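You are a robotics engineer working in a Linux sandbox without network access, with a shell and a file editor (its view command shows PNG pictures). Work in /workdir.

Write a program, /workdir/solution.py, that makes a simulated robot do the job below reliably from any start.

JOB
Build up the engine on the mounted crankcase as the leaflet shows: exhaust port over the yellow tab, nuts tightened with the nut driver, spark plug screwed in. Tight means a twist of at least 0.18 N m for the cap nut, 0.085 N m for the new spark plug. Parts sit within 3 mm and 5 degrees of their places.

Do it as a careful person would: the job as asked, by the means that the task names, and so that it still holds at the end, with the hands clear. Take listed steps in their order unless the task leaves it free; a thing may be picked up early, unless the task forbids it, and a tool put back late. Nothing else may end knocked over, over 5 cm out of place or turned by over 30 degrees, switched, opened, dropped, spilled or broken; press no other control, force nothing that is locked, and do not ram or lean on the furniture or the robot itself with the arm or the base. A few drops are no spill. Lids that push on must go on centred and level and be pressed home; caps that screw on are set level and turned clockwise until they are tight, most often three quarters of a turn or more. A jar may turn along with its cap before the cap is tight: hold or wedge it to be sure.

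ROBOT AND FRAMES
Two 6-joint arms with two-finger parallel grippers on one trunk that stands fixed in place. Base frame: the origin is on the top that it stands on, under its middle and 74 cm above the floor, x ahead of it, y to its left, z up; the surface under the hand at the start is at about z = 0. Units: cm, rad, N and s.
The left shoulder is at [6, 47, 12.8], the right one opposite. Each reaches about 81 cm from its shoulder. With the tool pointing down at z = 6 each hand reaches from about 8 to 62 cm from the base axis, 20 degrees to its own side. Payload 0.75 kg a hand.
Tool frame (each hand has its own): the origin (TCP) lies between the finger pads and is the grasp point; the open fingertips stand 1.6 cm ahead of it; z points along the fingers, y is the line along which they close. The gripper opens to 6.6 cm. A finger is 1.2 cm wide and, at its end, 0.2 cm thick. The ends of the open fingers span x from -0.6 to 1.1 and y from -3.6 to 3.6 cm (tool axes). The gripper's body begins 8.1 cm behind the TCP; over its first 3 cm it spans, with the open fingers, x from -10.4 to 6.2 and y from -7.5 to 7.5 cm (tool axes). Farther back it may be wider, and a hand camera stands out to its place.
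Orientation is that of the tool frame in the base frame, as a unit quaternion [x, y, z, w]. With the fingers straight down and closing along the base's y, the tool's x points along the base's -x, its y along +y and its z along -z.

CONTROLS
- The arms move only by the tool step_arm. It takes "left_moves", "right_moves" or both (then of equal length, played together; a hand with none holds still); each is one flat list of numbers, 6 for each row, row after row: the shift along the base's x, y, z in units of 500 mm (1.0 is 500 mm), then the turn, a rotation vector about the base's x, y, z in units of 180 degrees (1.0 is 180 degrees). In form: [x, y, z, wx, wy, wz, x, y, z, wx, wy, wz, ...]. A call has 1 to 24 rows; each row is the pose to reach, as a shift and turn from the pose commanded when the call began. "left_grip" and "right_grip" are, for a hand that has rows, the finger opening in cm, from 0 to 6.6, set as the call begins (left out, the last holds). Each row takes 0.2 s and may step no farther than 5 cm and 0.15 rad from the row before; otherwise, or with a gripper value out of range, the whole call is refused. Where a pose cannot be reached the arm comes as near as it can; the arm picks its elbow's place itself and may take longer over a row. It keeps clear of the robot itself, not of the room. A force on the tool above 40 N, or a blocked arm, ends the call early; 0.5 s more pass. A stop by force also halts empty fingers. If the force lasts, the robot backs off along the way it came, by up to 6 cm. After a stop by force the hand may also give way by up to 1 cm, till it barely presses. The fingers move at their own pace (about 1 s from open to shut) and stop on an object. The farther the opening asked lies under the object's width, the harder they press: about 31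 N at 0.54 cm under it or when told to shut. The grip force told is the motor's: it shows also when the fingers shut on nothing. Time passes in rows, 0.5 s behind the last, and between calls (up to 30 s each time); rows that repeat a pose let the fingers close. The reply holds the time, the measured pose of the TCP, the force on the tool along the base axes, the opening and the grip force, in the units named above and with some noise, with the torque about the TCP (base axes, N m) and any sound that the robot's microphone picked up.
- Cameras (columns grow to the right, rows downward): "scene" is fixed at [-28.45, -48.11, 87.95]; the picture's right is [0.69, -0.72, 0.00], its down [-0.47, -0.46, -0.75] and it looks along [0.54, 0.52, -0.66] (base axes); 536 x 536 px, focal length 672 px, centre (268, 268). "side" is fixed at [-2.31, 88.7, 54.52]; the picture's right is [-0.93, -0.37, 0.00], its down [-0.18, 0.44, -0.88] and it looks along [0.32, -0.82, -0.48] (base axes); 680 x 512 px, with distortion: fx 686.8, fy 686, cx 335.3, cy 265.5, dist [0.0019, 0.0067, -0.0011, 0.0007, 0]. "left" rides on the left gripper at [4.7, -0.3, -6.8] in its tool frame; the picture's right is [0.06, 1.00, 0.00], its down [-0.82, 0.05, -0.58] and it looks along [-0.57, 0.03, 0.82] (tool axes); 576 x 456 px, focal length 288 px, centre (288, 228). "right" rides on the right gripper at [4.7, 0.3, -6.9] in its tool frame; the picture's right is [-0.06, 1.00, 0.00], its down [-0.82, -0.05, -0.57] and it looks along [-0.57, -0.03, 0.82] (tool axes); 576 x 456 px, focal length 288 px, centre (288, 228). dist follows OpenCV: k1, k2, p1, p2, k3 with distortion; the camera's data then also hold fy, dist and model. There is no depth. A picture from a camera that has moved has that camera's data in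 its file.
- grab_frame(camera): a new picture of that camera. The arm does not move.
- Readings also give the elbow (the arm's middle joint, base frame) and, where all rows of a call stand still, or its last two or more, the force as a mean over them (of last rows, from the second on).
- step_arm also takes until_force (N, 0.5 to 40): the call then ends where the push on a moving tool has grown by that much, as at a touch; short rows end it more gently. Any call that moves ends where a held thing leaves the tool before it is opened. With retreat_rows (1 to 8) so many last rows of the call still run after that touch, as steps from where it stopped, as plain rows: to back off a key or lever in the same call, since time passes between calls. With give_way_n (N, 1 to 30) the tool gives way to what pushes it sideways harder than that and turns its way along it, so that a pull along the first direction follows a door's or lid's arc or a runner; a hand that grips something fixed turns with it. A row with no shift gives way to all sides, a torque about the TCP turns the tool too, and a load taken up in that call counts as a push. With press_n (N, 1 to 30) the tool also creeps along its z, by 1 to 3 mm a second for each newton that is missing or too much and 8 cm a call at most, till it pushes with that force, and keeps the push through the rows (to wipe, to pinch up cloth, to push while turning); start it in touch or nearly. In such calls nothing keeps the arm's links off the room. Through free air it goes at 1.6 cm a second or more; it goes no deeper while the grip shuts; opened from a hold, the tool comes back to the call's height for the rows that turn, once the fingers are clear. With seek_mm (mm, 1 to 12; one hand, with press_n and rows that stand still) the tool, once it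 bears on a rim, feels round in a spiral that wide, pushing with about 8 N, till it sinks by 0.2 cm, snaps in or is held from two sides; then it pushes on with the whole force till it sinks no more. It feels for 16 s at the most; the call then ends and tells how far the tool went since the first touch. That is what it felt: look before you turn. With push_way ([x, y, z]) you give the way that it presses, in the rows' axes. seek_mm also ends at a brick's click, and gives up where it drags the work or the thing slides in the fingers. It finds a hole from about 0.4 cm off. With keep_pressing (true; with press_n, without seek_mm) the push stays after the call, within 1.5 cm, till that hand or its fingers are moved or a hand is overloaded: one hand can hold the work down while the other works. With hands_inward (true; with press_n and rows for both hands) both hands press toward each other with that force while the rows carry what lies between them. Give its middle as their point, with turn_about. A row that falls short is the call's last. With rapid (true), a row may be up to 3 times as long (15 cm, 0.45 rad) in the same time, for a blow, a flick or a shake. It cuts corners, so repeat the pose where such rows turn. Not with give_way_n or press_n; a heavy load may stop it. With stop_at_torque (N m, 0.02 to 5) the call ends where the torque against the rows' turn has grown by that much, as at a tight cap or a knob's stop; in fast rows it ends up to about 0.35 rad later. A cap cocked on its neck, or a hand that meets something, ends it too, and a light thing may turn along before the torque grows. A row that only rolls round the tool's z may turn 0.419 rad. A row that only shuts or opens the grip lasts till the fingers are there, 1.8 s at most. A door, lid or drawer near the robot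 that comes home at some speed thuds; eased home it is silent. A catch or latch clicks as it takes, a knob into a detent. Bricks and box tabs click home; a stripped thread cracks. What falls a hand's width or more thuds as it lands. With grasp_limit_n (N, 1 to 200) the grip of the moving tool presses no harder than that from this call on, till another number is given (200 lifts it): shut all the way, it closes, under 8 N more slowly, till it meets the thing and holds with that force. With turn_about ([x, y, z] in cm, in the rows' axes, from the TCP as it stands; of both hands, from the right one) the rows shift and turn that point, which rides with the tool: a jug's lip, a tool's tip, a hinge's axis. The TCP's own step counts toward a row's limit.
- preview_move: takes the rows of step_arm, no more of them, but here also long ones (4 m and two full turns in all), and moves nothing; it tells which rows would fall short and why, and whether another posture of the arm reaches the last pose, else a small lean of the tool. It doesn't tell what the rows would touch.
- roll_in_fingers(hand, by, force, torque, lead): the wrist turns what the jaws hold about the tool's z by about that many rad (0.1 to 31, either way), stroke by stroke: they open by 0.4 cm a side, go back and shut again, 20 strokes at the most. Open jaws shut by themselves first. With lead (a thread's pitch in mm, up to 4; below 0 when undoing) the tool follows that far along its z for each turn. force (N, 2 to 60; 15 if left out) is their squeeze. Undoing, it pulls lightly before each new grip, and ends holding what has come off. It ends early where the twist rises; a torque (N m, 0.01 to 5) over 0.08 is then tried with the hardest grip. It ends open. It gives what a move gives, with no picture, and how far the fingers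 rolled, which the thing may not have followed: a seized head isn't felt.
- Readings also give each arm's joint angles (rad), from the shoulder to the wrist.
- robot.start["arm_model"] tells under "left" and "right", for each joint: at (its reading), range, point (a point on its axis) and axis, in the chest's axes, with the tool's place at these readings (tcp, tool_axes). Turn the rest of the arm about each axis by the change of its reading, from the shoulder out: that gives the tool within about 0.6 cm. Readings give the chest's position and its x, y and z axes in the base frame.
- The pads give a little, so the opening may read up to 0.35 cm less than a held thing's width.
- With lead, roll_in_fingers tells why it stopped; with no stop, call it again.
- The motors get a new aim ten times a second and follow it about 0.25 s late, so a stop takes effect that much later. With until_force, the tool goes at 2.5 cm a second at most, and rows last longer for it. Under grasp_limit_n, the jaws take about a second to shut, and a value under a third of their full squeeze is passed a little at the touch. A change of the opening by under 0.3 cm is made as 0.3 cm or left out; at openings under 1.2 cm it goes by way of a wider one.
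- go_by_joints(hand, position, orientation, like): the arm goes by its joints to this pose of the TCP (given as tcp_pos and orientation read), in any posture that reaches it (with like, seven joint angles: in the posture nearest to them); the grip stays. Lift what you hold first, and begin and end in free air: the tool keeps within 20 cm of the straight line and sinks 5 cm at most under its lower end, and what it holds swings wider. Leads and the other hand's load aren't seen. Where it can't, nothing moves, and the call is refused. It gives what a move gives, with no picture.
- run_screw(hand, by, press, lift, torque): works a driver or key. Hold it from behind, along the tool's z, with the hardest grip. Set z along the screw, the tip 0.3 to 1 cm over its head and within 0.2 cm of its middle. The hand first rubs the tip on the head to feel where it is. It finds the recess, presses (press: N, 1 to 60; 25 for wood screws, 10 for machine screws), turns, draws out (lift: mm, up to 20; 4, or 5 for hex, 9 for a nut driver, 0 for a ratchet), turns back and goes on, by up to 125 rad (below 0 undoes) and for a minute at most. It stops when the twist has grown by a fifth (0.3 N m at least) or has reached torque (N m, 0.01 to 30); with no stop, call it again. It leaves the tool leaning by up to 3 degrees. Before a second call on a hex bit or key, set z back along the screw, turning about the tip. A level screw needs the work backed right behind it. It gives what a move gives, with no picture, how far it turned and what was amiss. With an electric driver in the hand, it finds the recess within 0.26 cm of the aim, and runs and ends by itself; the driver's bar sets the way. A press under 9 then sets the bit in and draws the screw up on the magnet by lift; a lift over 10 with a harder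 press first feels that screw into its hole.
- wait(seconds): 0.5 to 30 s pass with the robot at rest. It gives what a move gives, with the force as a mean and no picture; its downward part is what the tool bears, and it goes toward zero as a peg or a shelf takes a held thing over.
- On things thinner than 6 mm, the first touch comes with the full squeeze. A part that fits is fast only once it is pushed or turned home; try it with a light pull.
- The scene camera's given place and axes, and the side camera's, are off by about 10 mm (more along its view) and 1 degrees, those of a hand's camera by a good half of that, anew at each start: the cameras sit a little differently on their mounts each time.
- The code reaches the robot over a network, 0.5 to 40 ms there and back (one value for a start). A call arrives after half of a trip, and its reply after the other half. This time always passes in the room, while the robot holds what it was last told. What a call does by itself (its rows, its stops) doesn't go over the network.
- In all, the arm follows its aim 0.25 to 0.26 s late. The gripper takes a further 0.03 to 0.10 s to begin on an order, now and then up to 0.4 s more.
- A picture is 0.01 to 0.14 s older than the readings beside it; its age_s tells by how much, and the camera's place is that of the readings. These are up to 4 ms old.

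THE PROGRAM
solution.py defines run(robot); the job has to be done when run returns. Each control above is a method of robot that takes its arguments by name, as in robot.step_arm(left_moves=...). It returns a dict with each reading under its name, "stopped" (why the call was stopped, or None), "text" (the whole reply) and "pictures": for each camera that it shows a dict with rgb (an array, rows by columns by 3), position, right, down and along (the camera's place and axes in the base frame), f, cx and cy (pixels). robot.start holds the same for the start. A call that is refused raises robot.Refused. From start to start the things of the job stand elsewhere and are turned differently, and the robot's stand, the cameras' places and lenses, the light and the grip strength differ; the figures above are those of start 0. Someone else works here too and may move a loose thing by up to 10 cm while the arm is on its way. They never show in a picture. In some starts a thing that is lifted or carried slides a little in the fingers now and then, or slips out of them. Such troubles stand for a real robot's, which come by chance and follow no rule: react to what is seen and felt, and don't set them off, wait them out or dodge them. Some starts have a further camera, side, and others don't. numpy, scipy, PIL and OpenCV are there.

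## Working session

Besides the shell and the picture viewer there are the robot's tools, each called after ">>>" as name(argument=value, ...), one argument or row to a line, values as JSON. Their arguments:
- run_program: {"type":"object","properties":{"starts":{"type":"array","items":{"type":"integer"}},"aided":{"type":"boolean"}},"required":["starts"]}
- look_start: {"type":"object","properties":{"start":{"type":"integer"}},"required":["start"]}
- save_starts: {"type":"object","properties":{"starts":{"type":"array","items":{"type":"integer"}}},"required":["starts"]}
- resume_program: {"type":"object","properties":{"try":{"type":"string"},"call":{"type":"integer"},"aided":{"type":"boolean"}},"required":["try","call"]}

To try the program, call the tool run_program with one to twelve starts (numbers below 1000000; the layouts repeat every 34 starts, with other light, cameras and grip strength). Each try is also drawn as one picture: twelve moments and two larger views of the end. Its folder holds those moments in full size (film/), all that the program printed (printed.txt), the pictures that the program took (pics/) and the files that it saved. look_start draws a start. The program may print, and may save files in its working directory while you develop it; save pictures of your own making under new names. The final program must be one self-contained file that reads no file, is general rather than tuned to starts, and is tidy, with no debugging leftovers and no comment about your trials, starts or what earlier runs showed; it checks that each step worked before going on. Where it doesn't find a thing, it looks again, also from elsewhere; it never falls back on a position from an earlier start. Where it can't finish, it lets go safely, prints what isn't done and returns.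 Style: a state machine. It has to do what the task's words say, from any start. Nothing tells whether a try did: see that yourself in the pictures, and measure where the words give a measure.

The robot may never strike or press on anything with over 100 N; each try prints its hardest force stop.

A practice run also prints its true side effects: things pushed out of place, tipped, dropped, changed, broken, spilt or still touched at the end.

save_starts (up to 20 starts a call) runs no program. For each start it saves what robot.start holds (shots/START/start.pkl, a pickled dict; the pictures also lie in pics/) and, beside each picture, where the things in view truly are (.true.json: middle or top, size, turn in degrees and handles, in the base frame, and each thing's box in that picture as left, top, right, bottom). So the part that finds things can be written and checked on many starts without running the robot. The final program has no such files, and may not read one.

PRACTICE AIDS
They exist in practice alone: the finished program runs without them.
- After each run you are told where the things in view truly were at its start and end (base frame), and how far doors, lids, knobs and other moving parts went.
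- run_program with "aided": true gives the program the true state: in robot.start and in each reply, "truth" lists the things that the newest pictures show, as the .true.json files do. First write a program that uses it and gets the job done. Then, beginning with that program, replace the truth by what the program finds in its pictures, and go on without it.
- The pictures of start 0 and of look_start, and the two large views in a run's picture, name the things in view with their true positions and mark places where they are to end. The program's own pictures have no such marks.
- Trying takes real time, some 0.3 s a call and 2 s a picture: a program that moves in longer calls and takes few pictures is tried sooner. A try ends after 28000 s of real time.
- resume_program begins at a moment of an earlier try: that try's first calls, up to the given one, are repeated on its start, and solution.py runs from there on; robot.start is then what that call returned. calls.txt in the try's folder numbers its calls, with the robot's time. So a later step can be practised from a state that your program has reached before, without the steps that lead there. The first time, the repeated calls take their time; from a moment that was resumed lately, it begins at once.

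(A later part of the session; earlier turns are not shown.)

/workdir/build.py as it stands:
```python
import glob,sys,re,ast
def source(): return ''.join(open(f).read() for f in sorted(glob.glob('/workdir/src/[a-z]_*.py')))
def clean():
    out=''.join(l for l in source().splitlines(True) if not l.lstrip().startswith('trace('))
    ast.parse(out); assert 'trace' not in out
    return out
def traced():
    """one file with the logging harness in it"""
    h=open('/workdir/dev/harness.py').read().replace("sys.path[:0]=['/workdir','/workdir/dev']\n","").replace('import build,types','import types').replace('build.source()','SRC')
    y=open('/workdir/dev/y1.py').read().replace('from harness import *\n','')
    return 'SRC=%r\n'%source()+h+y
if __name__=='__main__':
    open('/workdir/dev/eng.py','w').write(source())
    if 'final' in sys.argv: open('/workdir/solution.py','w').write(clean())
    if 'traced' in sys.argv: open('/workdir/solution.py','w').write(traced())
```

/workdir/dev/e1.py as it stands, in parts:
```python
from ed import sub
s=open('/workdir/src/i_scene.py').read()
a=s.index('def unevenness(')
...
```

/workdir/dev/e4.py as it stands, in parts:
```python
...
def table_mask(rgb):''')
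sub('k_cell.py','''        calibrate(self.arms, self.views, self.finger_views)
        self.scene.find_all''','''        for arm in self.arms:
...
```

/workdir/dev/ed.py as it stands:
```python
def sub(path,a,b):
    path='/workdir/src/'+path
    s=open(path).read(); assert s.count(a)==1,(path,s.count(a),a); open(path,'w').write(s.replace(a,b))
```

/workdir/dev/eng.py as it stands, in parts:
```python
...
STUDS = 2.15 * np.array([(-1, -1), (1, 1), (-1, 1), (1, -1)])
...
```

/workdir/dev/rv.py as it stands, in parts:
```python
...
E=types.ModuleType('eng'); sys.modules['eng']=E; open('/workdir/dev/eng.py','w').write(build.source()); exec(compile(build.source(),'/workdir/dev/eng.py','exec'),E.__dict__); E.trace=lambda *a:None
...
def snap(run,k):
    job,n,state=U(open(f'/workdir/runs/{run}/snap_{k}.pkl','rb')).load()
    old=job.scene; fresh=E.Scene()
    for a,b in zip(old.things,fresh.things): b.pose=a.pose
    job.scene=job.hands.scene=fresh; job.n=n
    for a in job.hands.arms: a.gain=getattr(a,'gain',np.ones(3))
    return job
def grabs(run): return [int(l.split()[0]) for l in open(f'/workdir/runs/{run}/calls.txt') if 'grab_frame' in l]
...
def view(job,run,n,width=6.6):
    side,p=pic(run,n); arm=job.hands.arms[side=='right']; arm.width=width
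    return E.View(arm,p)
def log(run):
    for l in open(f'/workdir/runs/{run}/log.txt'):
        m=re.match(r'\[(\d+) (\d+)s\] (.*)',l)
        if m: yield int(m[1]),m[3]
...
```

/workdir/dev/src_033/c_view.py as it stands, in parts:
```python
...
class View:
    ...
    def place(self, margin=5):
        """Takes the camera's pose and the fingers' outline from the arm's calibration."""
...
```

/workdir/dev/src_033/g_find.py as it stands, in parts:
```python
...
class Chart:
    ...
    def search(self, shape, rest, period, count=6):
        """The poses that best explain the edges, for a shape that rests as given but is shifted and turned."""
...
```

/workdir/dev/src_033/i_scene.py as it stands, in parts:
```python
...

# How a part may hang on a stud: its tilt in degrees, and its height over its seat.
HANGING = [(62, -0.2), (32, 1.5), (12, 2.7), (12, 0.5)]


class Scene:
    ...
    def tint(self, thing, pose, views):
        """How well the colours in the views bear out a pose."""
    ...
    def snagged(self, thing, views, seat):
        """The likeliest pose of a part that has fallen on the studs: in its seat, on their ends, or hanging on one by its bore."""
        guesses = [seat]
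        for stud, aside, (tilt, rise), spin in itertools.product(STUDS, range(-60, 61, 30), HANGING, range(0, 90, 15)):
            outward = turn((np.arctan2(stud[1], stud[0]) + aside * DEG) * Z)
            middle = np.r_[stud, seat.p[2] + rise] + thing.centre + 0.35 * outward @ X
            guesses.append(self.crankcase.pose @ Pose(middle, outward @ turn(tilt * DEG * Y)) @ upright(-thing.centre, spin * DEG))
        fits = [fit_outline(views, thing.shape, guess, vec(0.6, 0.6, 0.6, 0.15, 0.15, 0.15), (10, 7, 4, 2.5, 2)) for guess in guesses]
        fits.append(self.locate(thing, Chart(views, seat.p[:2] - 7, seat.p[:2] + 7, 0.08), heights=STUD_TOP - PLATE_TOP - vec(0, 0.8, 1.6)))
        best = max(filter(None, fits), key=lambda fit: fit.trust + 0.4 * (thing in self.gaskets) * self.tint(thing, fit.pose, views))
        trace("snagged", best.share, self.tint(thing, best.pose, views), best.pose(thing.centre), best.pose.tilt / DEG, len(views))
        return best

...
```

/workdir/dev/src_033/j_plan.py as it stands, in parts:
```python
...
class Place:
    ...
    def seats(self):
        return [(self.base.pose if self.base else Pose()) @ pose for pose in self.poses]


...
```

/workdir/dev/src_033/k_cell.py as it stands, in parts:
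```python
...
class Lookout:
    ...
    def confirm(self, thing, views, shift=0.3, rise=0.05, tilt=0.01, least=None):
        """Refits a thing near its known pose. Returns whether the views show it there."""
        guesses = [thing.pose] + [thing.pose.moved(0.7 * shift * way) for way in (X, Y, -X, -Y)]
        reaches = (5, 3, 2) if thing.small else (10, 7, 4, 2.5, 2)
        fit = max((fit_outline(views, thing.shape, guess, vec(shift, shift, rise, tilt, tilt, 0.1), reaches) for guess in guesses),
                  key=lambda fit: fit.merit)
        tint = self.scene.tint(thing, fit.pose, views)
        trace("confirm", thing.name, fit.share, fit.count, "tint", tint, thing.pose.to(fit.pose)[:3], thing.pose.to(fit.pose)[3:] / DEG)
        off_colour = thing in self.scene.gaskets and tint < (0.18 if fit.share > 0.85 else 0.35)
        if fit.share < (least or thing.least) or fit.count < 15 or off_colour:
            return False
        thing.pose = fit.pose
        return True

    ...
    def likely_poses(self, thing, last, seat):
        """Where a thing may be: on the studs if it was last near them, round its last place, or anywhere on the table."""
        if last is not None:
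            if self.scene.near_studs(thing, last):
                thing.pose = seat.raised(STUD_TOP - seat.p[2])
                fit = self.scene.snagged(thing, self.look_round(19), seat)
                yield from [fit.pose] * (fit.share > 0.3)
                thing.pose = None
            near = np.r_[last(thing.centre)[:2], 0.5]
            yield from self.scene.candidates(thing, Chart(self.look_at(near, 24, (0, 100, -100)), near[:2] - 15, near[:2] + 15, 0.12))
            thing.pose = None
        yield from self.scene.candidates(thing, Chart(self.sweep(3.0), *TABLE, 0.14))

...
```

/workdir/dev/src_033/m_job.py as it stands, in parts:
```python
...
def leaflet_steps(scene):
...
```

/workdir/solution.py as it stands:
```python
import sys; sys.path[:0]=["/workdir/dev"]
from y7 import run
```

```bash
cd /workdir; python3 - <<'E'
import glob,re,numpy as np
rows=[]
for f in sorted(glob.glob('runs/02[4-9]*/log.txt')+glob.glob('runs/03*/log.txt')):
    for l in open(f):
        m=re.search(r'confirm (\w+) gasket ([\d.]+) ([\d.]+) tint ([-\d.]+)',l)
        if m: rows.append((f.split('/')[1],l.split()[0],m[1],float(m[2]),float(m[3]),float(m[4])))
print(len(rows))
for r in rows:
    if r[5]<0.45 and r[3]>0.42: print(r)
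H=[]
for f in sorted(glob.glob('runs/02[4-9]*/log.txt')+glob.glob('runs/03*/log.txt')):
    for l in open(f):
        m=re.search(r'confirm head ([\d.]+) ([\d.]+) tint',l)
        if m: H.append((float(m[1]),float(m[2]),f.split('/')[1],l.split()[0]))
H.sort()
print(len(H)); 
for h in H[:60]: print(h)
E
```

```text
743
('024_start141', '[105', 'base', 0.637, 300.697, -0.515)
('027_start220', '[112', 'base', 0.559, 110.114, 0.0)
('027_start220', '[115', 'base', 0.588, 138.681, 0.386)
('031_start4', '[306', 'head', 0.994, 461.0, 0.26)
('031_start4', '[347', 'head', 0.996, 462.0, 0.335)
('031_start4', '[370', 'head', 1.0, 464.0, 0.26)
('031_start4', '[411', 'head', 0.996, 462.0, 0.315)
('031_start4', '[434', 'head', 0.983, 456.0, 0.25)
('031_start4', '[475', 'head', 1.0, 464.0, 0.331)
('031_start4', '[498', 'head', 0.998, 463.0, 0.274)
('031_start4', '[539', 'head', 0.991, 460.0, 0.337)
('031_start4', '[562', 'head', 0.991, 460.0, 0.258)
('031_start4', '[603', 'head', 1.0, 464.0, 0.29)
('031_start4', '[626', 'head', 0.996, 462.0, 0.261)
('031_start4', '[667', 'head', 0.998, 463.0, 0.312)
('031_start6', '[127', 'base', 0.573, 110.071, 0.0)
('031_start6', '[322', 'head', 0.903, 209.467, 0.26)
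('032_start0', '[103', 'base', 0.428, 202.032, 0.309)
('032_start10', '[132', 'base', 0.715, 337.427, 0.001)
('032_start10', '[175', 'base', 0.716, 338.137, 0.006)
('032_start10', '[215', 'base', 0.718, 339.054, 0.005)
('032_start10', '[258', 'base', 0.721, 340.198, 0.013)
('032_start13', '[107', 'base', 0.432, 203.965, 0.034)
('032_start13', '[136', 'base', 0.739, 348.618, -0.525)
('032_start13', '[178', 'base', 0.7, 330.408, -0.014)
('032_start13', '[186', 'base', 0.431, 203.583, 0.134)
('032_start13', '[215', 'base', 0.769, 362.882, -0.522)
('032_start13', '[257', 'base', 0.702, 331.408, -0.021)
('032_start13', '[265', 'base', 0.556, 262.485, 0.063)
('032_start15', '[181', 'base', 0.733, 346.123, 0.029)
('032_start15', '[262', 'base', 0.727, 343.161, 0.034)
('032_start15', '[282', 'base', 0.451, 212.856, 0.215)
('032_start17', '[129', 'base', 0.726, 342.853, -0.002)
('032_start17', '[170', 'base', 0.718, 338.749, -0.001)
('032_start26', '[104', 'base', 0.424, 200.277, 0.061)
('032_start3', '[120', 'base', 0.426, 201.162, 0.068)
('032_start3', '[137', 'base', 0.799, 377.284, 0.004)
('032_start3', '[178', 'base', 0.772, 364.604, 0.004)
('032_start3', '[217', 'base', 0.789, 372.393, 0.004)
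('032_start3', '[258', 'base', 0.766, 361.364, 0.007)
('032_start3', '[297', 'base', 0.773, 364.812, -0.003)
('032_start3', '[338', 'base', 0.78, 368.323, 0.002)
('032_start3', '[377', 'base', 0.794, 374.795, -0.006)
('032_start3', '[418', 'base', 0.7, 330.237, -0.003)
('032_start7', '[126', 'base', 0.647, 305.533, -0.014)
('032_start7', '[167', 'base', 0.683, 322.401, -0.011)
('032_start7', '[186', 'base', 0.436, 205.608, -0.006)
('032_start7', '[203', 'base', 0.648, 305.873, -0.015)
('032_start7', '[244', 'base', 0.667, 314.589, -0.018)
('032_start9', '[142', 'base', 0.422, 199.309, 0.072)
('033_start10', '[180', 'head', 0.783, 363.387, 0.301)
('033_start10', '[248', 'head', 0.74, 343.151, 0.299)
('033_start10', '[259', 'head', 0.466, 69.858, 0.0)
('033_start16', '[141', 'base', 0.751, 354.66, -0.004)
('033_start16', '[190', 'base', 0.756, 356.774, -0.005)
('033_start16', '[200', 'base', 0.583, 275.322, -0.005)
('033_start16', '[251', 'base', 0.432, 203.957, 0.383)
('033_start16', '[626', 'head', 0.943, 171.551, 0.0)
('033_start18', '[183', 'head', 0.839, 389.423, 0.196)
('033_start18', '[262', 'head', 0.822, 381.517, 0.203)
('033_start18', '[341', 'head', 0.84, 389.607, 0.198)
('033_start18', '[420', 'head', 0.822, 381.625, 0.194)
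('033_start18', '[501', 'head', 0.814, 377.726, 0.193)
('033_start22', '[264', 'head', 0.9, 129.659, 0.0)
('033_start26', '[198', 'head', 0.835, 387.347, 0.192)
('033_start26', '[290', 'head', 0.819, 379.964, 0.199)
('033_start26', '[308', 'head', 0.762, 353.44, 0.108)
('033_start26', '[381', 'head', 0.829, 384.613, 0.205)
('033_start26', '[474', 'head', 0.83, 385.167, 0.203)
('033_start7', '[142', 'base', 0.551, 260.208, 0.002)
('033_start7', '[202', 'base', 0.661, 311.913, -0.0)
('033_start7', '[222', 'base', 0.551, 260.29, 0.055)
('033_start7', '[282', 'base', 0.63, 297.574, 0.003)
('033_start7', '[302', 'base', 0.564, 266.163, 0.008)
('033_start7', '[361', 'base', 0.654, 308.688, 0.003)
287
(0.027, 14.643, '031_start12', '[335')
(0.041, 9.167, '030_start261', '[184')
(0.061, 14.624, '033_start16', '[674')
(0.077, 39.16, '031_start6', '[462')
(0.078, 38.93, '033_start0', '[344')
(0.078, 39.956, '031_start6', '[394')
(0.08, 41.318, '033_start16', '[748')
(0.092, 49.987, '024_start141', '[278')
(0.095, 25.647, '024_start141', '[269')
(0.105, 23.637, '025_start177', '[191')
(0.114, 51.3, '033_start16', '[680')
(0.117, 54.351, '031_start4', '[715')
(0.16, 88.098, '033_start10', '[470')
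(0.161, 88.694, '033_start10', '[562')
(0.174, 92.0, '033_start10', '[415')
(0.192, 100.459, '033_start22', '[423')
(0.2, 106.591, '033_start10', '[508')
(0.225, 122.288, '031_start5', '[281')
(0.231, 115.942, '031_start6', '[411')
(0.253, 139.149, '033_start22', '[370')
(0.271, 138.552, '033_start10', '[459')
(0.274, 122.863, '033_start0', '[462')
(0.278, 142.324, '031_start31', '[273')
(0.301, 158.329, '031_start6', '[508')
(0.305, 152.308, '031_start11', '[633')
(0.319, 176.457, '033_start0', '[397')
(0.327, 88.505, '033_start22', '[457')
(0.328, 74.764, '033_start10', '[580')
(0.339, 155.953, '031_start29', '[235')
(0.34, 152.492, '031_start6', '[454')
(0.34, 176.162, '033_start0', '[386')
(0.343, 172.313, '033_start10', '[551')
(0.353, 183.084, '033_start22', '[412')
(0.369, 98.542, '033_start10', '[589')
(0.372, 192.239, '033_start16', '[791')
(0.374, 188.548, '033_start16', '[729')
(0.379, 100.385, '033_start22', '[477')
(0.383, 217.663, '033_start10', '[488')
(0.393, 198.896, '031_start6', '[552')
(0.4, 204.697, '031_start4', '[699')
(0.401, 201.131, '033_start22', '[348')
(0.403, 215.389, '033_start0', '[326')
(0.412, 109.282, '033_start22', '[466')
(0.413, 205.821, '033_start10', '[397')
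(0.414, 110.848, '033_start10', '[599')
(0.45, 229.582, '033_start10', '[586')
(0.468, 274.007, '033_start10', '[578')
(0.474, 127.535, '033_start0', '[419')
(0.475, 249.497, '033_start10', '[595')
(0.481, 127.369, '033_start22', '[447')
(0.482, 186.896, '031_start6', '[488')
(0.488, 246.726, '033_start22', '[472')
(0.491, 130.24, '033_start17', '[342')
(0.503, 264.518, '033_start0', '[417')
(0.503, 269.349, '033_start22', '[464')
(0.52, 278.807, '033_start22', '[453')
(0.524, 269.18, '033_start0', '[427')
(0.526, 141.061, '033_start0', '[429')
(0.534, 275.392, '033_start22', '[445')
(0.594, 232.879, '031_start6', '[476')
```

```bash
cd /workdir; python3 - <<'E'
import glob,re,numpy as np
H=[]
for f in sorted(glob.glob('runs/02[4-9]*/log.txt')+glob.glob('runs/03*/log.txt')):
    for l in open(f):
        m=re.search(r'confirm head ([\d.]+) ([\d.]+) tint',l)
        if m: H.append((float(m[1]),float(m[2]),f.split('/')[1],l.split()[0]))
H.sort()
print([h for h in H if 0.55<h[0]<0.88])
R=np.array([h[0] for h in H if h[2][:3]<'031' and h[0]>0.3]); print(len(R),np.percentile(R,[0,2,5,25,50,100]))
E
cat dev/b6.py; cat dev/rv.py; cat src/e_outline.py
```

```text
[(0.594, 232.879, '031_start6', '[476'), (0.619, 166.565, '033_start17', '[322'), (0.665, 298.035, '031_start4', '[762'), (0.666, 174.457, '031_start12', '[746'), (0.668, 177.749, '031_start12', '[352'), (0.68, 304.552, '031_start4', '[768'), (0.681, 305.143, '031_start4', '[756'), (0.693, 186.411, '033_start17', '[350'), (0.696, 183.736, '031_start12', '[443'), (0.698, 348.782, '033_start17', '[346'), (0.699, 366.311, '033_start17', '[320'), (0.702, 186.705, '031_start12', '[596'), (0.724, 359.039, '031_start12', '[441'), (0.727, 251.43, '031_start6', '[482'), (0.732, 362.173, '031_start12', '[743'), (0.739, 198.909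, '033_start13', '[353'), (0.74, 193.948, '025_start180', '[214'), (0.743, 367.685, '031_start12', '[350'), (0.748, 200.372, '031_start8', '[371'), (0.755, 393.485, '031_start12', '[593'), (0.756, 203.259, '033_start13', '[331'), (0.766, 203.034, '031_start5', '[323'), (0.773, 203.228, '025_start200', '[210'), (0.778, 199.92, '027_start237', '[211'), (0.787, 208.622, '025_start202', '[245'), (0.791, 207.19, '031_start29', '[267'), (0.799, 211.852, '025_start174', '[190'), (0.799, 215.01, '024_start144', '[202'), (0.811, 216.639, '031_start29', '[217'), (0.811, 222.251, '024_start141', '[265'), (0.814, 213.998, '025_start202', '[262'), (0.815, 214.365, '031_start29', '[250'), (0.816, 217.028, '033_start20', '[368'), (0.82, 215.531, '031_start8', '[333'), (0.821, 195.291, '024_start167', '[189'), (0.823, 221.438, '030_start267', '[215'), (0.825, 195.575, '024_start154', '[203'), (0.825, 217.858, '025_start200', '[190'), (0.826, 211.529, '033_start10', '[360'), (0.828, 220.349, '025_start197', '[179'), (0.829, 191.565, '024_start150', '[201'), (0.83, 226.464, '031_start31', '[253'), (0.832, 225.573, '024_start165', '[201'), (0.833, 221.609, '025_start180', '[188'), (0.833, 226.505, '024_start165', '[182'), (0.834, 221.972, '025_start197', '[201'), (0.84, 219.201, '033_start20', '[433'), (0.841, 195.925, '024_start137', '[222'), (0.841, 199.365, '030_start612', '[192'), (0.841, 225.317, '031_start8', '[351'), (0.841, 432.917, '031_start31', '[285'), (0.842, 216.469, '027_start237', '[189'), (0.842, 477.589, '024_start141', '[297'), (0.845, 223.876, '025_start174', '[171'), (0.846, 231.0, '030_start243', '[319'), (0.849, 228.349, '024_start144', '[181'), (0.851, 223.829, '031_start5', '[262'), (0.851, 233.234, '025_start176', '[216'), (0.852, 227.432, '027_start212', '[192'),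 (0.853, 234.608, '027_start226', '[199'), (0.854, 228.047, '031_start4', '[673'), (0.854, 233.247, '024_start167', '[168'), (0.855, 194.958, '027_start225', '[195'), (0.859, 230.157, '030_start267', '[197'), (0.862, 236.186, '030_start243', '[302'), (0.865, 205.788, '024_start141', '[326'), (0.865, 236.207, '025_start180', '[184'), (0.866, 232.087, '027_start212', '[174'), (0.867, 199.312, '030_start256', '[217'), (0.867, 456.902, '033_start13', '[327'), (0.868, 193.484, '031_start31', '[309'), (0.868, 239.498, '030_start243', '[298'), (0.869, 205.933, '030_start261', '[222'), (0.869, 231.037, '025_start177', '[225'), (0.872, 206.672, '025_start176', '[245'), (0.874, 196.596, '031_start11', '[671'), (0.874, 235.068, '025_start194', '[233'), (0.874, 240.388, '031_start6', '[369'), (0.875, 206.401, '030_start239', '[218'), (0.876, 201.461, '024_start159', '[231'), (0.877, 207.745, '031_start14', '[376'), (0.877, 207.906, '024_start138', '[216'), (0.877, 208.714, '027_start226', '[226'), (0.878, 261.641, '031_start11', '[607'), (0.879, 196.977, '025_start183', '[229'), (0.879, 203.058, '030_start782', '[199')]
142 [0.74    0.78538 0.81435 0.86725 0.9145  0.982  ]
from rv import *
E.trace=lambda *a:None
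def cases():
    for s in (0,3,7,9,10,13,15,17,19,21,26,33):
        run='032_start%d'%s; L=list(log(run))
        for i,(n,l) in enumerate(L):
            if l.startswith('XDROP'):
                name='barrel' if 'barrel' in l else 'gasket'
                j=next((j for j in range(i,len(L)) if L[j][1].startswith('== search')),None)
                if j is None: continue
                ns=[]; T=None
                for m,x in L[j:]:
                    if x.startswith('located') or 'TROUBLE' in x: break
                    if 'truth' in x or 'look' in x: ns.append(m)
                    if 'truth' in x: T=nums(x)
                if T and ns: yield run,name,ns,T
def hung(sc,thing,views,tilts,z):
    guesses=[]
    for stud,aside,tilt,spin in itertools.product(STUDS,(-60,-30,0,30,60),tilts,range(0,90,15)):
        heading=np.arctan2(stud[1],stud[0])+aside*DEG
        R=turn(heading*Z)@turn(tilt*DEG*Y)@turn(spin*DEG*Z)
        guesses.append(sc.crankcase.pose@Pose(np.r_[stud,z]+0.35*turn(heading*Z)@X,R)@Pose(-thing.centre))
    fits=[fit_outline(views,thing.shape,g,vec(.6,.6,.6,.15,.15,.15),(10,7,4,2.5,2)) for g in guesses]
    return sorted(fits,key=lambda f:-f.merit)
if __name__=='__main__':
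  ims=[]
  for run,name,ns,T in cases():
    job=snap(run,0); sc=job.scene; th=sc.barrel if name=='barrel' else sc.gaskets[0]
    vs=[view(job,run,n) for n in ns]; t=time.time()
    if T[6]<4: continue
    f=hung(sc,th,vs,(30,) if name=='barrel' else (62,),14.2 if name=='barrel' else 9.7)
    b=f[0]; other=next(g for g in f if norm(g.pose(th.centre)-b.pose(th.centre))>1)
    print(run,name,ns,'T',T[:3],T[6],'| got',b.pose(th.centre),round(b.pose.tilt/DEG),'share %.2f n %d tint %.2f | other %.2f | %.0fs'%(b.share,b.count,sc.tint(th,b.pose,vs),other.share,time.time()-t))
    ims.append(np.vstack([draw(v,th.shape,b.pose,130) for v in (vs*3)[:3]]))
  cv2.imwrite('/workdir/view/a.png',np.hstack(ims))
"""views and jobs of finished runs, under the current code"""
import sys,pickle,types,time,json,glob,re,os
sys.path[:0]=['/workdir','/workdir/dev']
import numpy as np, cv2, build
from mont import mont
np.set_printoptions(suppress=True,linewidth=220,precision=2)
E=types.ModuleType('eng'); sys.modules['eng']=E; open('/workdir/dev/eng.py','w').write(build.source()); exec(compile(build.source(),'/workdir/dev/eng.py','exec'),E.__dict__); E.trace=lambda *a:None
globals().update({k:v for k,v in E.__dict__.items() if not k.startswith('__')})
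class U(pickle.Unpickler):
    def find_class(s,m,n):
        if m=='eng' and n in('Grip','Step','Grasp','Plan'): return type('G',(tuple,),{'__new__':lambda c,*a:tuple.__new__(c,a)})
        if m=='eng' and not hasattr(E,n): return type('B',(),{})
        return super().find_class(m,n)
def snap(run,k):
    job,n,state=U(open(f'/workdir/runs/{run}/snap_{k}.pkl','rb')).load()
    old=job.scene; fresh=E.Scene()
    for a,b in zip(old.things,fresh.things): b.pose=a.pose
    job.scene=job.hands.scene=fresh; job.n=n
    for a in job.hands.arms: a.gain=getattr(a,'gain',np.ones(3))
    return job
def grabs(run): return [int(l.split()[0]) for l in open(f'/workdir/runs/{run}/calls.txt') if 'grab_frame' in l]
def pic(run,n):
    f=sorted((f for f in glob.glob(f'/workdir/runs/{run}/pics/*.png') if '/000_' not in f),key=lambda f:int(f.split('/')[-1].split('_')[0]))[grabs(run).index(n)]; side=f.split('_')[-1][:-4]
    p=json.load(open(f[:-4]+'.json')); p['rgb']=cv2.imread(f)[...,::-1]; return side,p
def view(job,run,n,width=6.6):
    side,p=pic(run,n); arm=job.hands.arms[side=='right']; arm.width=width
    return E.View(arm,p)
def log(run):
    for l in open(f'/workdir/runs/{run}/log.txt'):
        m=re.match(r'\[(\d+) (\d+)s\] (.*)',l)
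        if m: yield int(m[1]),m[3]
def nums(s): return [float(x) for x in re.findall(r'-?\d+\.?\d*(?:e-?\d+)?',s)]
def draw(view,shape,pose,size=300,half=None,reach=2,dots=True):
    pts,n,off,con=match_outline(view,shape,pose,reach)
    uv=view.project(pts); c=(uv.min(0)+uv.max(0))/2 if len(uv) else view.project(pose.p)
    half=half or ((uv.max(0)-uv.min(0)).max()*.6 if len(uv) else 50); scale=size/2/half
    M=np.array([[scale,0,scale*(half-c[0])],[0,scale,scale*(half-c[1])]])
    im=cv2.warpAffine(view.rgb[...,::-1],M,(size,size),flags=cv2.INTER_CUBIC)
    for p,o,k in zip(uv@M[:,:2].T+M[:,2],off,con):
        if dots: cv2.circle(im,tuple(int(x) for x in np.round(p*8)),8,(0,255,0) if abs(o)<1.2 and k>10 else (0,0,255),-1,cv2.LINE_AA,3)
    return im
def moves(run):
    f=open(f'/workdir/runs/{run}/moves.pkl','rb'); out=[]
    while True:
        try: out.append(pickle.load(f))
        except EOFError: return out


# ----------------------------------------------------------------------------- shapes and their outlines


class Fit(collections.namedtuple("Fit", "pose share count")):
    """A pose, the share of the visible outline that pictures bear out there, and the number of such points."""

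    @property
    def merit(self):
        return self.share * self.count

    @property
    def trust(self):
        return self.merit / (self.count + 30)


def ring(radius, z, corners=24, centre=(0, 0)):
    """A regular polygon whose sides touch a circle; one side faces +y."""
    angles = np.pi / 2 + (np.arange(corners) + 0.5) * 2 * np.pi / corners
    return np.c_[centre + radius / np.cos(np.pi / corners) * np.c_[np.cos(angles), np.sin(angles)], np.full(corners, z)]


def square(half_x, half_y, z, rounding=0.0):
    if not rounding:
        return ring(1, z, 4) * (half_x, half_y, 1)
    points = ring(rounding, z)
    return points + np.sign(points) * (half_x - rounding, half_y - rounding, 0)


def block(low, high):
    """A box as a solid."""
    middle, half = np.add(low, high) / 2, np.subtract(high, low) / 2
    return [middle + square(half[0], half[1], z) for z in (-half[2], half[2])]


def turned(*profile, corners=24, centre=(0, 0)):
    """The solids between successive (radius, height) pairs."""
    rings = [ring(radius, z, corners, centre) for radius, z in profile]
    return list(zip(rings, rings[1:]))


class Shape:
    """Convex solids, each between a lower and an upper ring of corners, and flat rings drawn on them as marks.

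    Mute solids hide what lies behind them, but their own edges are not looked for. toppled is another shape, that
    takes over when the thing is on its side.
    """

    def __init__(self, solids=(), marks=(), mute=(), gap=0.15, toppled=None):
        edges, self.planes, self.toppled = [], [], toppled
        for k, (low, high) in enumerate([*solids, *mute]):
            ahead = np.roll(low, -1, 0), np.roll(high, -1, 0)
            sides = unit(np.cross(ahead[0] - low, high - low))
            caps = [sign * unit(np.cross(rim, after).sum(0)) for sign, rim, after in zip((-1, 1), (low, high), ahead)]
            normals = np.r_[sides, caps]
            self.planes.append((normals, (normals * np.r_[low, low[:1], high[:1]]).sum(1)))
            if k < len(solids):
                edges += zip(low, high, np.roll(sides, 1, 0), sides)
                for rim, after, cap in zip((low, high), ahead, caps):
                    edges += zip(rim, after, sides, itertools.repeat(cap))
        for mark in marks:
            edges += zip(mark, np.roll(mark, -1, 0), itertools.repeat(Z), itertools.repeat(-Z))
        samples, run = [], 0.0
        for start, end, one, other in edges:
            length = norm(end - start)
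            samples += [(start + (end - start) * along / length, unit(end - start), one, other)
                        for along in np.arange((gap / 2 - run) % gap, length, gap)]
            run += length
        self.samples = np.array(samples).reshape(-1, 4, 3)

    def hides(self, points, eye):
        hidden = np.zeros(len(points), bool)
        for normals, offsets in self.planes:
            depth, rate = offsets - 0.02 - points @ normals.T, (eye - points) @ normals.T + 1e-9
            cut = depth / rate
            hidden |= np.where(rate < 0, cut, 0).max(1) < np.where(rate > 0, cut, 1).min(1)
        return hidden

    def outline(self, pose, viewpoint):
        """The points and tangents (in the shape's own frame) of the edges that show at a pose."""
        eye = pose.local(viewpoint)
        if self.toppled and pose.tilt > 1:
            points, tangents = self.toppled.outline(pose, viewpoint)
            across = abs((unit(eye - points) * tangents).sum(1)) < 0.85
            return points[across], tangents[across]
        points, tangents, one, other = self.samples.transpose(1, 0, 2)
        facing = [((eye - points) * normals).sum(1) > 0 for normals in (one, other)]
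        shown = np.flatnonzero(np.where((one * other).sum(1) < 0.9, facing[0] | facing[1], facing[0] != facing[1]))
        shown = shown[~self.hides(points[shown], eye)]
        return points[shown], tangents[shown]


def match_outline(view, shape, pose, reach):
    """The outline's visible points with their normals in the picture, and the edges found along these."""
    points, tangents = shape.outline(pose, view.camera.p)
    points = pose(points)
    pixels, normals = image_normals(view.camera, points, tangents @ pose.R.T)
    shown = view.shows(pixels) & view.shows(pixels + min(reach, 3) * normals) & view.shows(pixels - min(reach, 3) * normals)
    if not shown.any():
        return points[:0], normals[:0], np.zeros(0), np.zeros(0)
    return (points[shown], normals[shown], *find_edges(view.rgb, pixels[shown], normals[shown], reach))


def fit_outline(views, shape, pose, spread, reaches=(6, 4, 2.5, 2), axes=np.eye(3)):
    """Moves a thing's pose till its outline lies on the edges in the views.

    spread is how far the pose may be off: shifts along and turns about the given axes.
    """
    frame = np.kron(np.eye(2), axes)
    first, stiffness = pose, frame / np.maximum(spread, 1e-4) ** 2 @ frame.T
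    for reach in reaches:
        rates, offsets, strong = [], [], []
        for view in views:
            points, normals, found, contrast = match_outline(view, shape, pose, reach)
            moves = np.einsum("ni,nij->nj", normals, pixel_gradient(view.camera, points))
            rates.append(np.c_[moves, np.cross(points - pose.p, moves)])
            offsets.append(found)
            strong.append(np.clip((contrast - 4) / 12, 0, 1))
        rates, offsets, strong = map(np.concatenate, (rates, offsets, strong))
        if len(offsets) < 12:
            return Fit(first, 0.0, 0.0)
        change, drift = np.zeros(6), first.to(pose)
        for scale in (reach, reach / 2, reach / 3, reach / 4):
            weight = strong / (1 + ((offsets - rates @ change) / scale) ** 2) ** 2 / max(scale, 1) ** 2
            change = np.linalg.solve(rates.T * weight @ rates + stiffness, rates.T * weight @ offsets - stiffness @ drift)
        pose = pose.moved(change[:3], change[3:])
    borne = strong * (abs(offsets - rates @ change) < 1.2)
    return Fit(pose, float(borne.mean()), float(borne.sum()))
```

```bash
cd /workdir/dev; python3 - <<'E'
from ed import sub
sub('k_cell.py',"tint < (0.18 if fit.share > 0.85 else 0.35)","tint < (0.22 if fit.share > 0.88 else 0.35)")
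sub('k_cell.py',"""                yield from [fit.pose] * (fit.share > 0.3)
""","""                yield from [fit.pose] * (fit.share > (0.72 if thing is self.scene.head else 0.3))
""")
sub('i_scene.py',"""# How a part may hang on a stud: its tilt in degrees, and its height over its seat.
HANGING = [(62, -0.2), (32, 1.5), (12, 2.7), (12, 0.5)]
""","""# How a thin or a thick part may hang on a stud: its tilt in degrees, and its height over its seat.
THIN_HANGING, THICK_HANGING = [(62, -0.2), (66, -1.4), (32, 1.5), (12, 0.5)], [(30, 1.55), (12, 2.7)]
""")
sub('i_scene.py',"""        guesses = [seat]
        for stud, aside, (tilt, rise), spin in itertools.product(STUDS, range(-60, 61, 30), HANGING, range(0, 90, 15)):
""","""        guesses, thin = [seat], thing in self.gaskets
        ways = THIN_HANGING if thin else THICK_HANGING
        for stud, aside, (tilt, rise), spin in itertools.product(STUDS, range(-60, 61, 30), ways, range(0, 90, 15)):
""")
sub('i_scene.py',"""key=lambda fit: fit.trust + 0.4 * (thing in self.gaskets) * self.tint(thing, fit.pose, views))""","""key=lambda fit: fit.trust + 0.8 * thin * self.tint(thing, fit.pose, views))""")
E
cat > b9.py <<'E'
from rv import *
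import sys
E.trace=lambda *a:None
def cases():
    for s in (0,3,7,9,10,13,16,17,18,20,22,26):
        run='033_start%d'%s; L=list(log(run)); G=set(grabs(run))
        for i,(n,l) in enumerate(L):
            if l.startswith('XDROP'):
                j=next((j for j in range(i,len(L)) if L[j][1].startswith('== search')),None)
                if j is None: continue
                k=next((k for k in range(j,len(L)) if L[k][1].startswith('snagged') or 'TROUBLE' in L[k][1]),None)
                if k is None or 'TROUBLE' in L[k][1]: continue
                ns=[g for g in sorted(G) if L[j][0]<g<=L[k][0]]
                T=[x for m,x in L[j:k+8] if 'truth' in x]
                yield run,l,L[j][1],ns,T[:1],L[k][1]
C=list(cases())
if len(sys.argv)<2:
    for k,c in enumerate(C): print(k,c[0],c[1][:40],c[2],len(c[3]),c[4],c[5])
else:
    E.trace=lambda *a:print('  ',*a) if a[0]=='snagged' else None
    for k in map(int,sys.argv[1:]):
        run,l,st,ns,T,old=C[k]; job=snap(run,0); sc=job.scene
        step=[s for s in leaflet_steps(sc) if s.words==st.split('search ')[1].strip()][0]
        for s in leaflet_steps(sc):
            if s.thing is step.thing: break
            s.thing.pose=s.place.seats()[0]
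        vs=[view(job,run,n) for n in ns]; t=time.time()
        print(k,run,st,T,old); sc.snagged(step.thing,vs,step.place.seats()[0]); print(time.time()-t,flush=True)
E
python3 b9.py
```

```text
0 033_start0 XDROP base gasket [31.9   8.22 19.47] 16 == search fit the base gasket 2 ['   truth [31.7, 8.4, 17.6] [17.6, 17.7] yaw 17.0 tilt 0 mine [32.22  6.86 17.67]'] snagged 0.992 1.0 [31.93  8.3  17.61] 0.015 2
1 033_start0 XDROP barrel [29.47  5.87 19.51] -17.659 == search fit the barrel 4 ['   truth [29.2, 5.0, 14.0] [9.2, 18.7] yaw -75.0 tilt 33 mine [32.22  6.85 20.3 ]'] snagged 0.567 0.2 [30.06  4.74 14.13] 36.028 4
2 033_start0 XDROP head gasket [32.64  8.06 19.64] -2 == search fit the head gasket 2 ['   truth [32.5, 8.3, 17.6] [17.6, 17.7] yaw -112.0 tilt 0 mine [32.21  6.83 17.67]'] snagged 0.969 1.0 [32.67  8.13 17.64] 0.018 2
3 033_start0 XDROP head [34.07  7.16 19.31] 1.538 1.9 == search fit the head 5 ['   truth [32.6, 7.1, 18.3] [15.5, 21.1] yaw 0.0 tilt 35 mine [32.2   6.83 18.91]'] snagged 0.405 0.0 [32.27  6.9  16.76] 1.875 5
4 033_start3 XDROP base gasket [31.25 -5.81 19.45] -4 == search fit the base gasket 5 ['   truth [29.6, -5.4, 9.4] [5.5, 13.4] yaw -3.0 tilt 70 mine [32.17 -3.33 17.67]'] snagged 0.873 0.945 [29.75 -5.66  9.4 ] 69.482 5
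5 033_start7 XDROP base gasket [30.98  4.71 19.64] 29 == search fit the base gasket 2 ['   truth [29.0, 4.6, 8.7] [5.2, 12.3] yaw 122.0 tilt 59 mine [31.87  7.28 17.67]'] snagged 0.523 0.677 [29.49  4.91  9.15] 62.029 2
6 033_start9 XDROP barrel [28.81  2.73 19.31] 19.842  == search fit the barrel 5 ['   truth [29.2, 4.3, 14.6] [10.2, 18.9] yaw -104.0 tilt 26 mine [27.6   1.94 20.3 ]'] snagged 0.479 0.194 [30.23  4.41 12.98] 10.367 5
7 033_start10 XDROP head gasket [30.47 -8.79 19.18] -2 == search fit the head gasket 2 ['   truth [29.8, -10.6, 13.9] [10.3, 17.5] yaw -80.0 tilt 66 mine [31.83 -8.24 17.67]'] snagged 0.846 0.288 [31.82 -8.24 15.4 ] 1.423 2
8 033_start10 XDROP head [29.99 -7.39 19.64] -13.504 2 == search fit the head 4 ['   truth [31.8, -7.3, 18.4] [14.6, 22.2] yaw -167.0 tilt 55 mine [31.82 -8.25 18.91]'] snagged 0.36 0.0 [31.99 -8.27 16.73] 0.991 4
9 033_start13 XDROP barrel [33.32 -6.38 19.13] -9.803  == search fit the barrel 4 ['   truth [34.3, -5.7, 14.6] [10.2, 18.9] yaw -107.0 tilt 25 mine [31.96 -7.76 20.3 ]'] snagged 0.442 0.21 [34.46 -5.71 14.04] 29.157 4
10 033_start13 XDROP head gasket [34.44 -6.13 19.57] -2 == search fit the head gasket 5 ['   truth [34.3, -5.6, 13.9] [10.2, 17.5] yaw -51.0 tilt 71 mine [31.95 -7.77 17.67]'] snagged 0.571 0.767 [34.19 -5.42 14.46] 64.578 5
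11 033_start13 XDROP head [31.68 -6.25 18.65] 15.704 1. == search fit the head 5 ['   truth [31.6, -6.6, 18.9] [17.6, 20.2] yaw -75.0 tilt 0 mine [31.95 -7.78 18.91]'] snagged 0.869 0.0 [31.54 -6.37 18.8 ] 0.083 5
12 033_start16 XDROP base gasket [22.97 -2.28 19.71] -2 == search fit the base gasket 4 ['   truth [24.7, 0.0, 10.2] [7.3, 13.2] yaw -74.0 tilt 53 mine [22.13 -3.07 17.67]'] snagged 0.442 0.902 [24.46 -0.83 11.45] 51.206 4
13 033_start16 XDROP barrel [22.54 -1.83 19.33] 29.871  == search fit the barrel 6 ['   truth [24.1, -0.8, 14.6] [10.1, 19.1] yaw -91.0 tilt 27 mine [22.12 -3.07 20.3 ]'] snagged 0.462 0.222 [24.83 -0.79 13.1 ] 8.604 6
14 033_start16 XDROP head gasket [21.35 -2.34 19.41] 16 == search fit the head gasket 4 ['   truth [19.4, -0.5, 14.0] [10.5, 17.4] yaw 36.0 tilt 62 mine [22.12 -3.08 17.67]'] snagged 0.876 1.0 [19.58 -0.57 13.97] 61.811 4
15 033_start16 XDROP head [20.5  -1.88 19.44] -10.551 2 == search fit the head 6 ['   truth [20.8, -1.8, 18.0] [14.2, 21.8] yaw -99.0 tilt 42 mine [22.12 -3.08 18.91]'] snagged 0.357 0.0 [22.06 -3.03 16.88] 0.386 6
16 033_start17 XDROP barrel [30.28 -8.82 19.22] 11.559  == search fit the barrel 4 ['   truth [29.2, -10.0, 14.0] [9.2, 18.7] yaw -75.0 tilt 32 mine [31.88 -7.85 20.3 ]'] snagged 0.555 0.247 [29.77 -9.91 14.13] 36.927 4
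17 033_start17 XDROP head gasket [32.62 -8.58 19.72] -1 == search fit the head gasket 2 ['   truth [34.3, -10.4, 14.1] [10.2, 18.0] yaw -118.0 tilt 68 mine [31.87 -7.85 17.67]'] snagged 0.844 1.0 [ 34.19 -10.21  14.11] 66.928 2
18 033_start17 XDROP head [29.6  -6.3  18.79] -28.713 2 == search fit the head 5 ['   truth [-5.9, 37.1, 3.6] [-0.1, 7.2] yaw -35.0 tilt 44 mine [31.87 -7.86 18.91]'] snagged 0.451 0.0 [31.88 -7.89 16.84] 0.444 5
19 033_start18 XDROP head gasket [32.36 -1.33 19.03] 5. == search fit the head gasket 2 ['   truth [34.2, -0.4, 14.1] [11.0, 17.1] yaw 68.0 tilt 66 mine [32.   -3.02 17.67]'] snagged 0.887 0.144 [31.96 -3.05 15.45] 0.438 2
20 033_start20 XDROP base gasket [28.52  8.62 20.02] -2 == search fit the base gasket 3 ['   truth [30.2, 8.9, 10.2] [7.7, 12.7] yaw 118.0 tilt 53 mine [27.46  7.49 17.67]'] snagged 0.515 0.762 [30.02  9.24  9.76] 40.14 3
21 033_start20 XDROP barrel [28.65  7.59 18.94] -27.638 == search fit the barrel 5 ['   truth [26.9, 7.4, 19.4] [15.6, 23.2] yaw -111.0 tilt 17 mine [27.45  7.49 20.3 ]'] snagged 0.395 -0.673 [27.42  7.48 12.67] 0.766 5
22 033_start20 XDROP head gasket [28.67  9.94 19.87] -3 == search fit the head gasket 3 ['   truth [29.4, 9.5, 14.0] [10.8, 17.2] yaw -38.0 tilt 66 mine [27.44  7.48 17.67]'] snagged 0.916 1.0 [29.82  9.94 14.06] 65.907 3
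23 033_start20 XDROP head [25.92  9.36 19.06] -10.561 2 == search fit the head 6 ['   truth [24.7, 9.3, 16.8] [15.5, 18.1] yaw -180.0 tilt 1 mine [27.44  7.48 18.91]'] snagged 0.874 0.0 [25.12  9.8  16.76] 0.72 6
24 033_start22 XDROP head gasket [20.53 -3.34 18.95] 1. == search fit the head gasket 10 ['   truth [19.7, -5.6, 14.0] [10.4, 17.5] yaw 96.0 tilt 65 mine [21.94 -2.98 17.67]'] snagged 0.844 1.0 [19.69 -5.53 13.94] 64.316 10
25 033_start22 XDROP head [20.54 -2.15 18.34] 0.726 1.6 == search fit the head 6 ['   truth [21.3, -2.2, 18.4] [15.5, 21.3] yaw 102.0 tilt 30 mine [21.94 -2.99 18.91]'] snagged 0.418 0.0 [21.87 -2.93 16.81] 1.049 6
26 033_start26 XDROP head gasket [32.78 -8.45 19.7 ] -1 == search fit the head gasket 8 ['   truth [34.4, -10.4, 13.9] [10.3, 17.5] yaw 5.0 tilt 69 mine [31.49 -7.66 17.67]'] snagged 0.848 0.185 [31.5  -7.69 15.22] 0.626 8
```

```bash
cd /workdir/dev; export OMP_NUM_THREADS=1 OPENBLAS_NUM_THREADS=1; (timeout 150 python3 b9.py 6 13 21 7 > /tmp/o1 2>&1 &  timeout 150 python3 b9.py 19 26 9 1 > /tmp/o2 2>&1; wait); cat /tmp/o1 /tmp/o2
```

```text
6 033_start9 == search fit the barrel ['   truth [29.2, 4.3, 14.6] [10.2, 18.9] yaw -104.0 tilt 26 mine [27.6   1.94 20.3 ]'] snagged 0.479 0.194 [30.23  4.41 12.98] 10.367 5
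   snagged 0.464987188577652 0.25013930376860843 [29.96  4.22 14.17] 28.194046724402895 5
7.233791351318359
13 033_start16 == search fit the barrel ['   truth [24.1, -0.8, 14.6] [10.1, 19.1] yaw -91.0 tilt 27 mine [22.12 -3.07 20.3 ]'] snagged 0.462 0.222 [24.83 -0.79 13.1 ] 8.604 6
   snagged 0.5465238690376282 0.18735702430702766 [24.66 -0.91 14.23] 26.42651782537345 6
8.764504194259644
21 033_start20 == search fit the barrel ['   truth [26.9, 7.4, 19.4] [15.6, 23.2] yaw -111.0 tilt 17 mine [27.45  7.49 20.3 ]'] snagged 0.395 -0.673 [27.42  7.48 12.67] 0.766 5
   snagged 0.3950973451137543 -0.6726888427123705 [27.42  7.48 12.67] 0.7664537302665104 5
7.30104398727417
7 033_start10 == search fit the head gasket ['   truth [29.8, -10.6, 13.9] [10.3, 17.5] yaw -80.0 tilt 66 mine [31.83 -8.24 17.67]'] snagged 0.846 0.288 [31.82 -8.24 15.4 ] 1.423 2
   snagged 0.6129031777381897 1.0 [ 29.58 -10.76  13.69] 67.13121738709214 2
6.016279935836792
19 033_start18 == search fit the head gasket ['   truth [34.2, -0.4, 14.1] [11.0, 17.1] yaw 68.0 tilt 66 mine [32.   -3.02 17.67]'] snagged 0.887 0.144 [31.96 -3.05 15.45] 0.438 2
   snagged 0.5922861695289612 0.9384289974935837 [34.13 -0.7  14.7 ] 68.7512978880997 2
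6.138253211975098
26 033_start26 == search fit the head gasket ['   truth [34.4, -10.4, 13.9] [10.3, 17.5] yaw 5.0 tilt 69 mine [31.49 -7.66 17.67]'] snagged 0.848 0.185 [31.5  -7.69 15.22] 0.626 8
   snagged 0.7563976645469666 0.9798272793472039 [ 33.89 -10.01  13.76] 68.37235724843076 8
22.040165662765503
9 033_start13 == search fit the barrel ['   truth [34.3, -5.7, 14.6] [10.2, 18.9] yaw -107.0 tilt 25 mine [31.96 -7.76 20.3 ]'] snagged 0.442 0.21 [34.46 -5.71 14.04] 29.157 4
   snagged 0.47120049595832825 0.2064098607903606 [34.25 -5.69 14.3 ] 31.66764457257412 4
5.81583046913147
1 033_start0 == search fit the barrel ['   truth [29.2, 5.0, 14.0] [9.2, 18.7] yaw -75.0 tilt 33 mine [32.22  6.85 20.3 ]'] snagged 0.567 0.2 [30.06  4.74 14.13] 36.028 4
   snagged 0.9305387139320374 0.19240048381457214 [29.88  4.92 14.23] 32.6873296880482 4
5.754380464553833
```

```bash
cd /workdir; rm -rf dev/src_034; python3 build.py final; wc solution.py; python3 -m pyflakes solution.py 2>&1 | head; awk 'length>140' solution.py | wc -l; (cd dev; OMP_NUM_THREADS=1 timeout 200 python3 fake.py 0 1 2>&1 | tail -25)
```

```text
  2313  14790 121066 solution.py
python3.13: No module named pyflakes
2
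   port on table False 1
   port on table True 2
   port on engine False 1
   port on engine True 2
   The engine is built.
016_start2 sim 1009 calls 439 cpu 55
```

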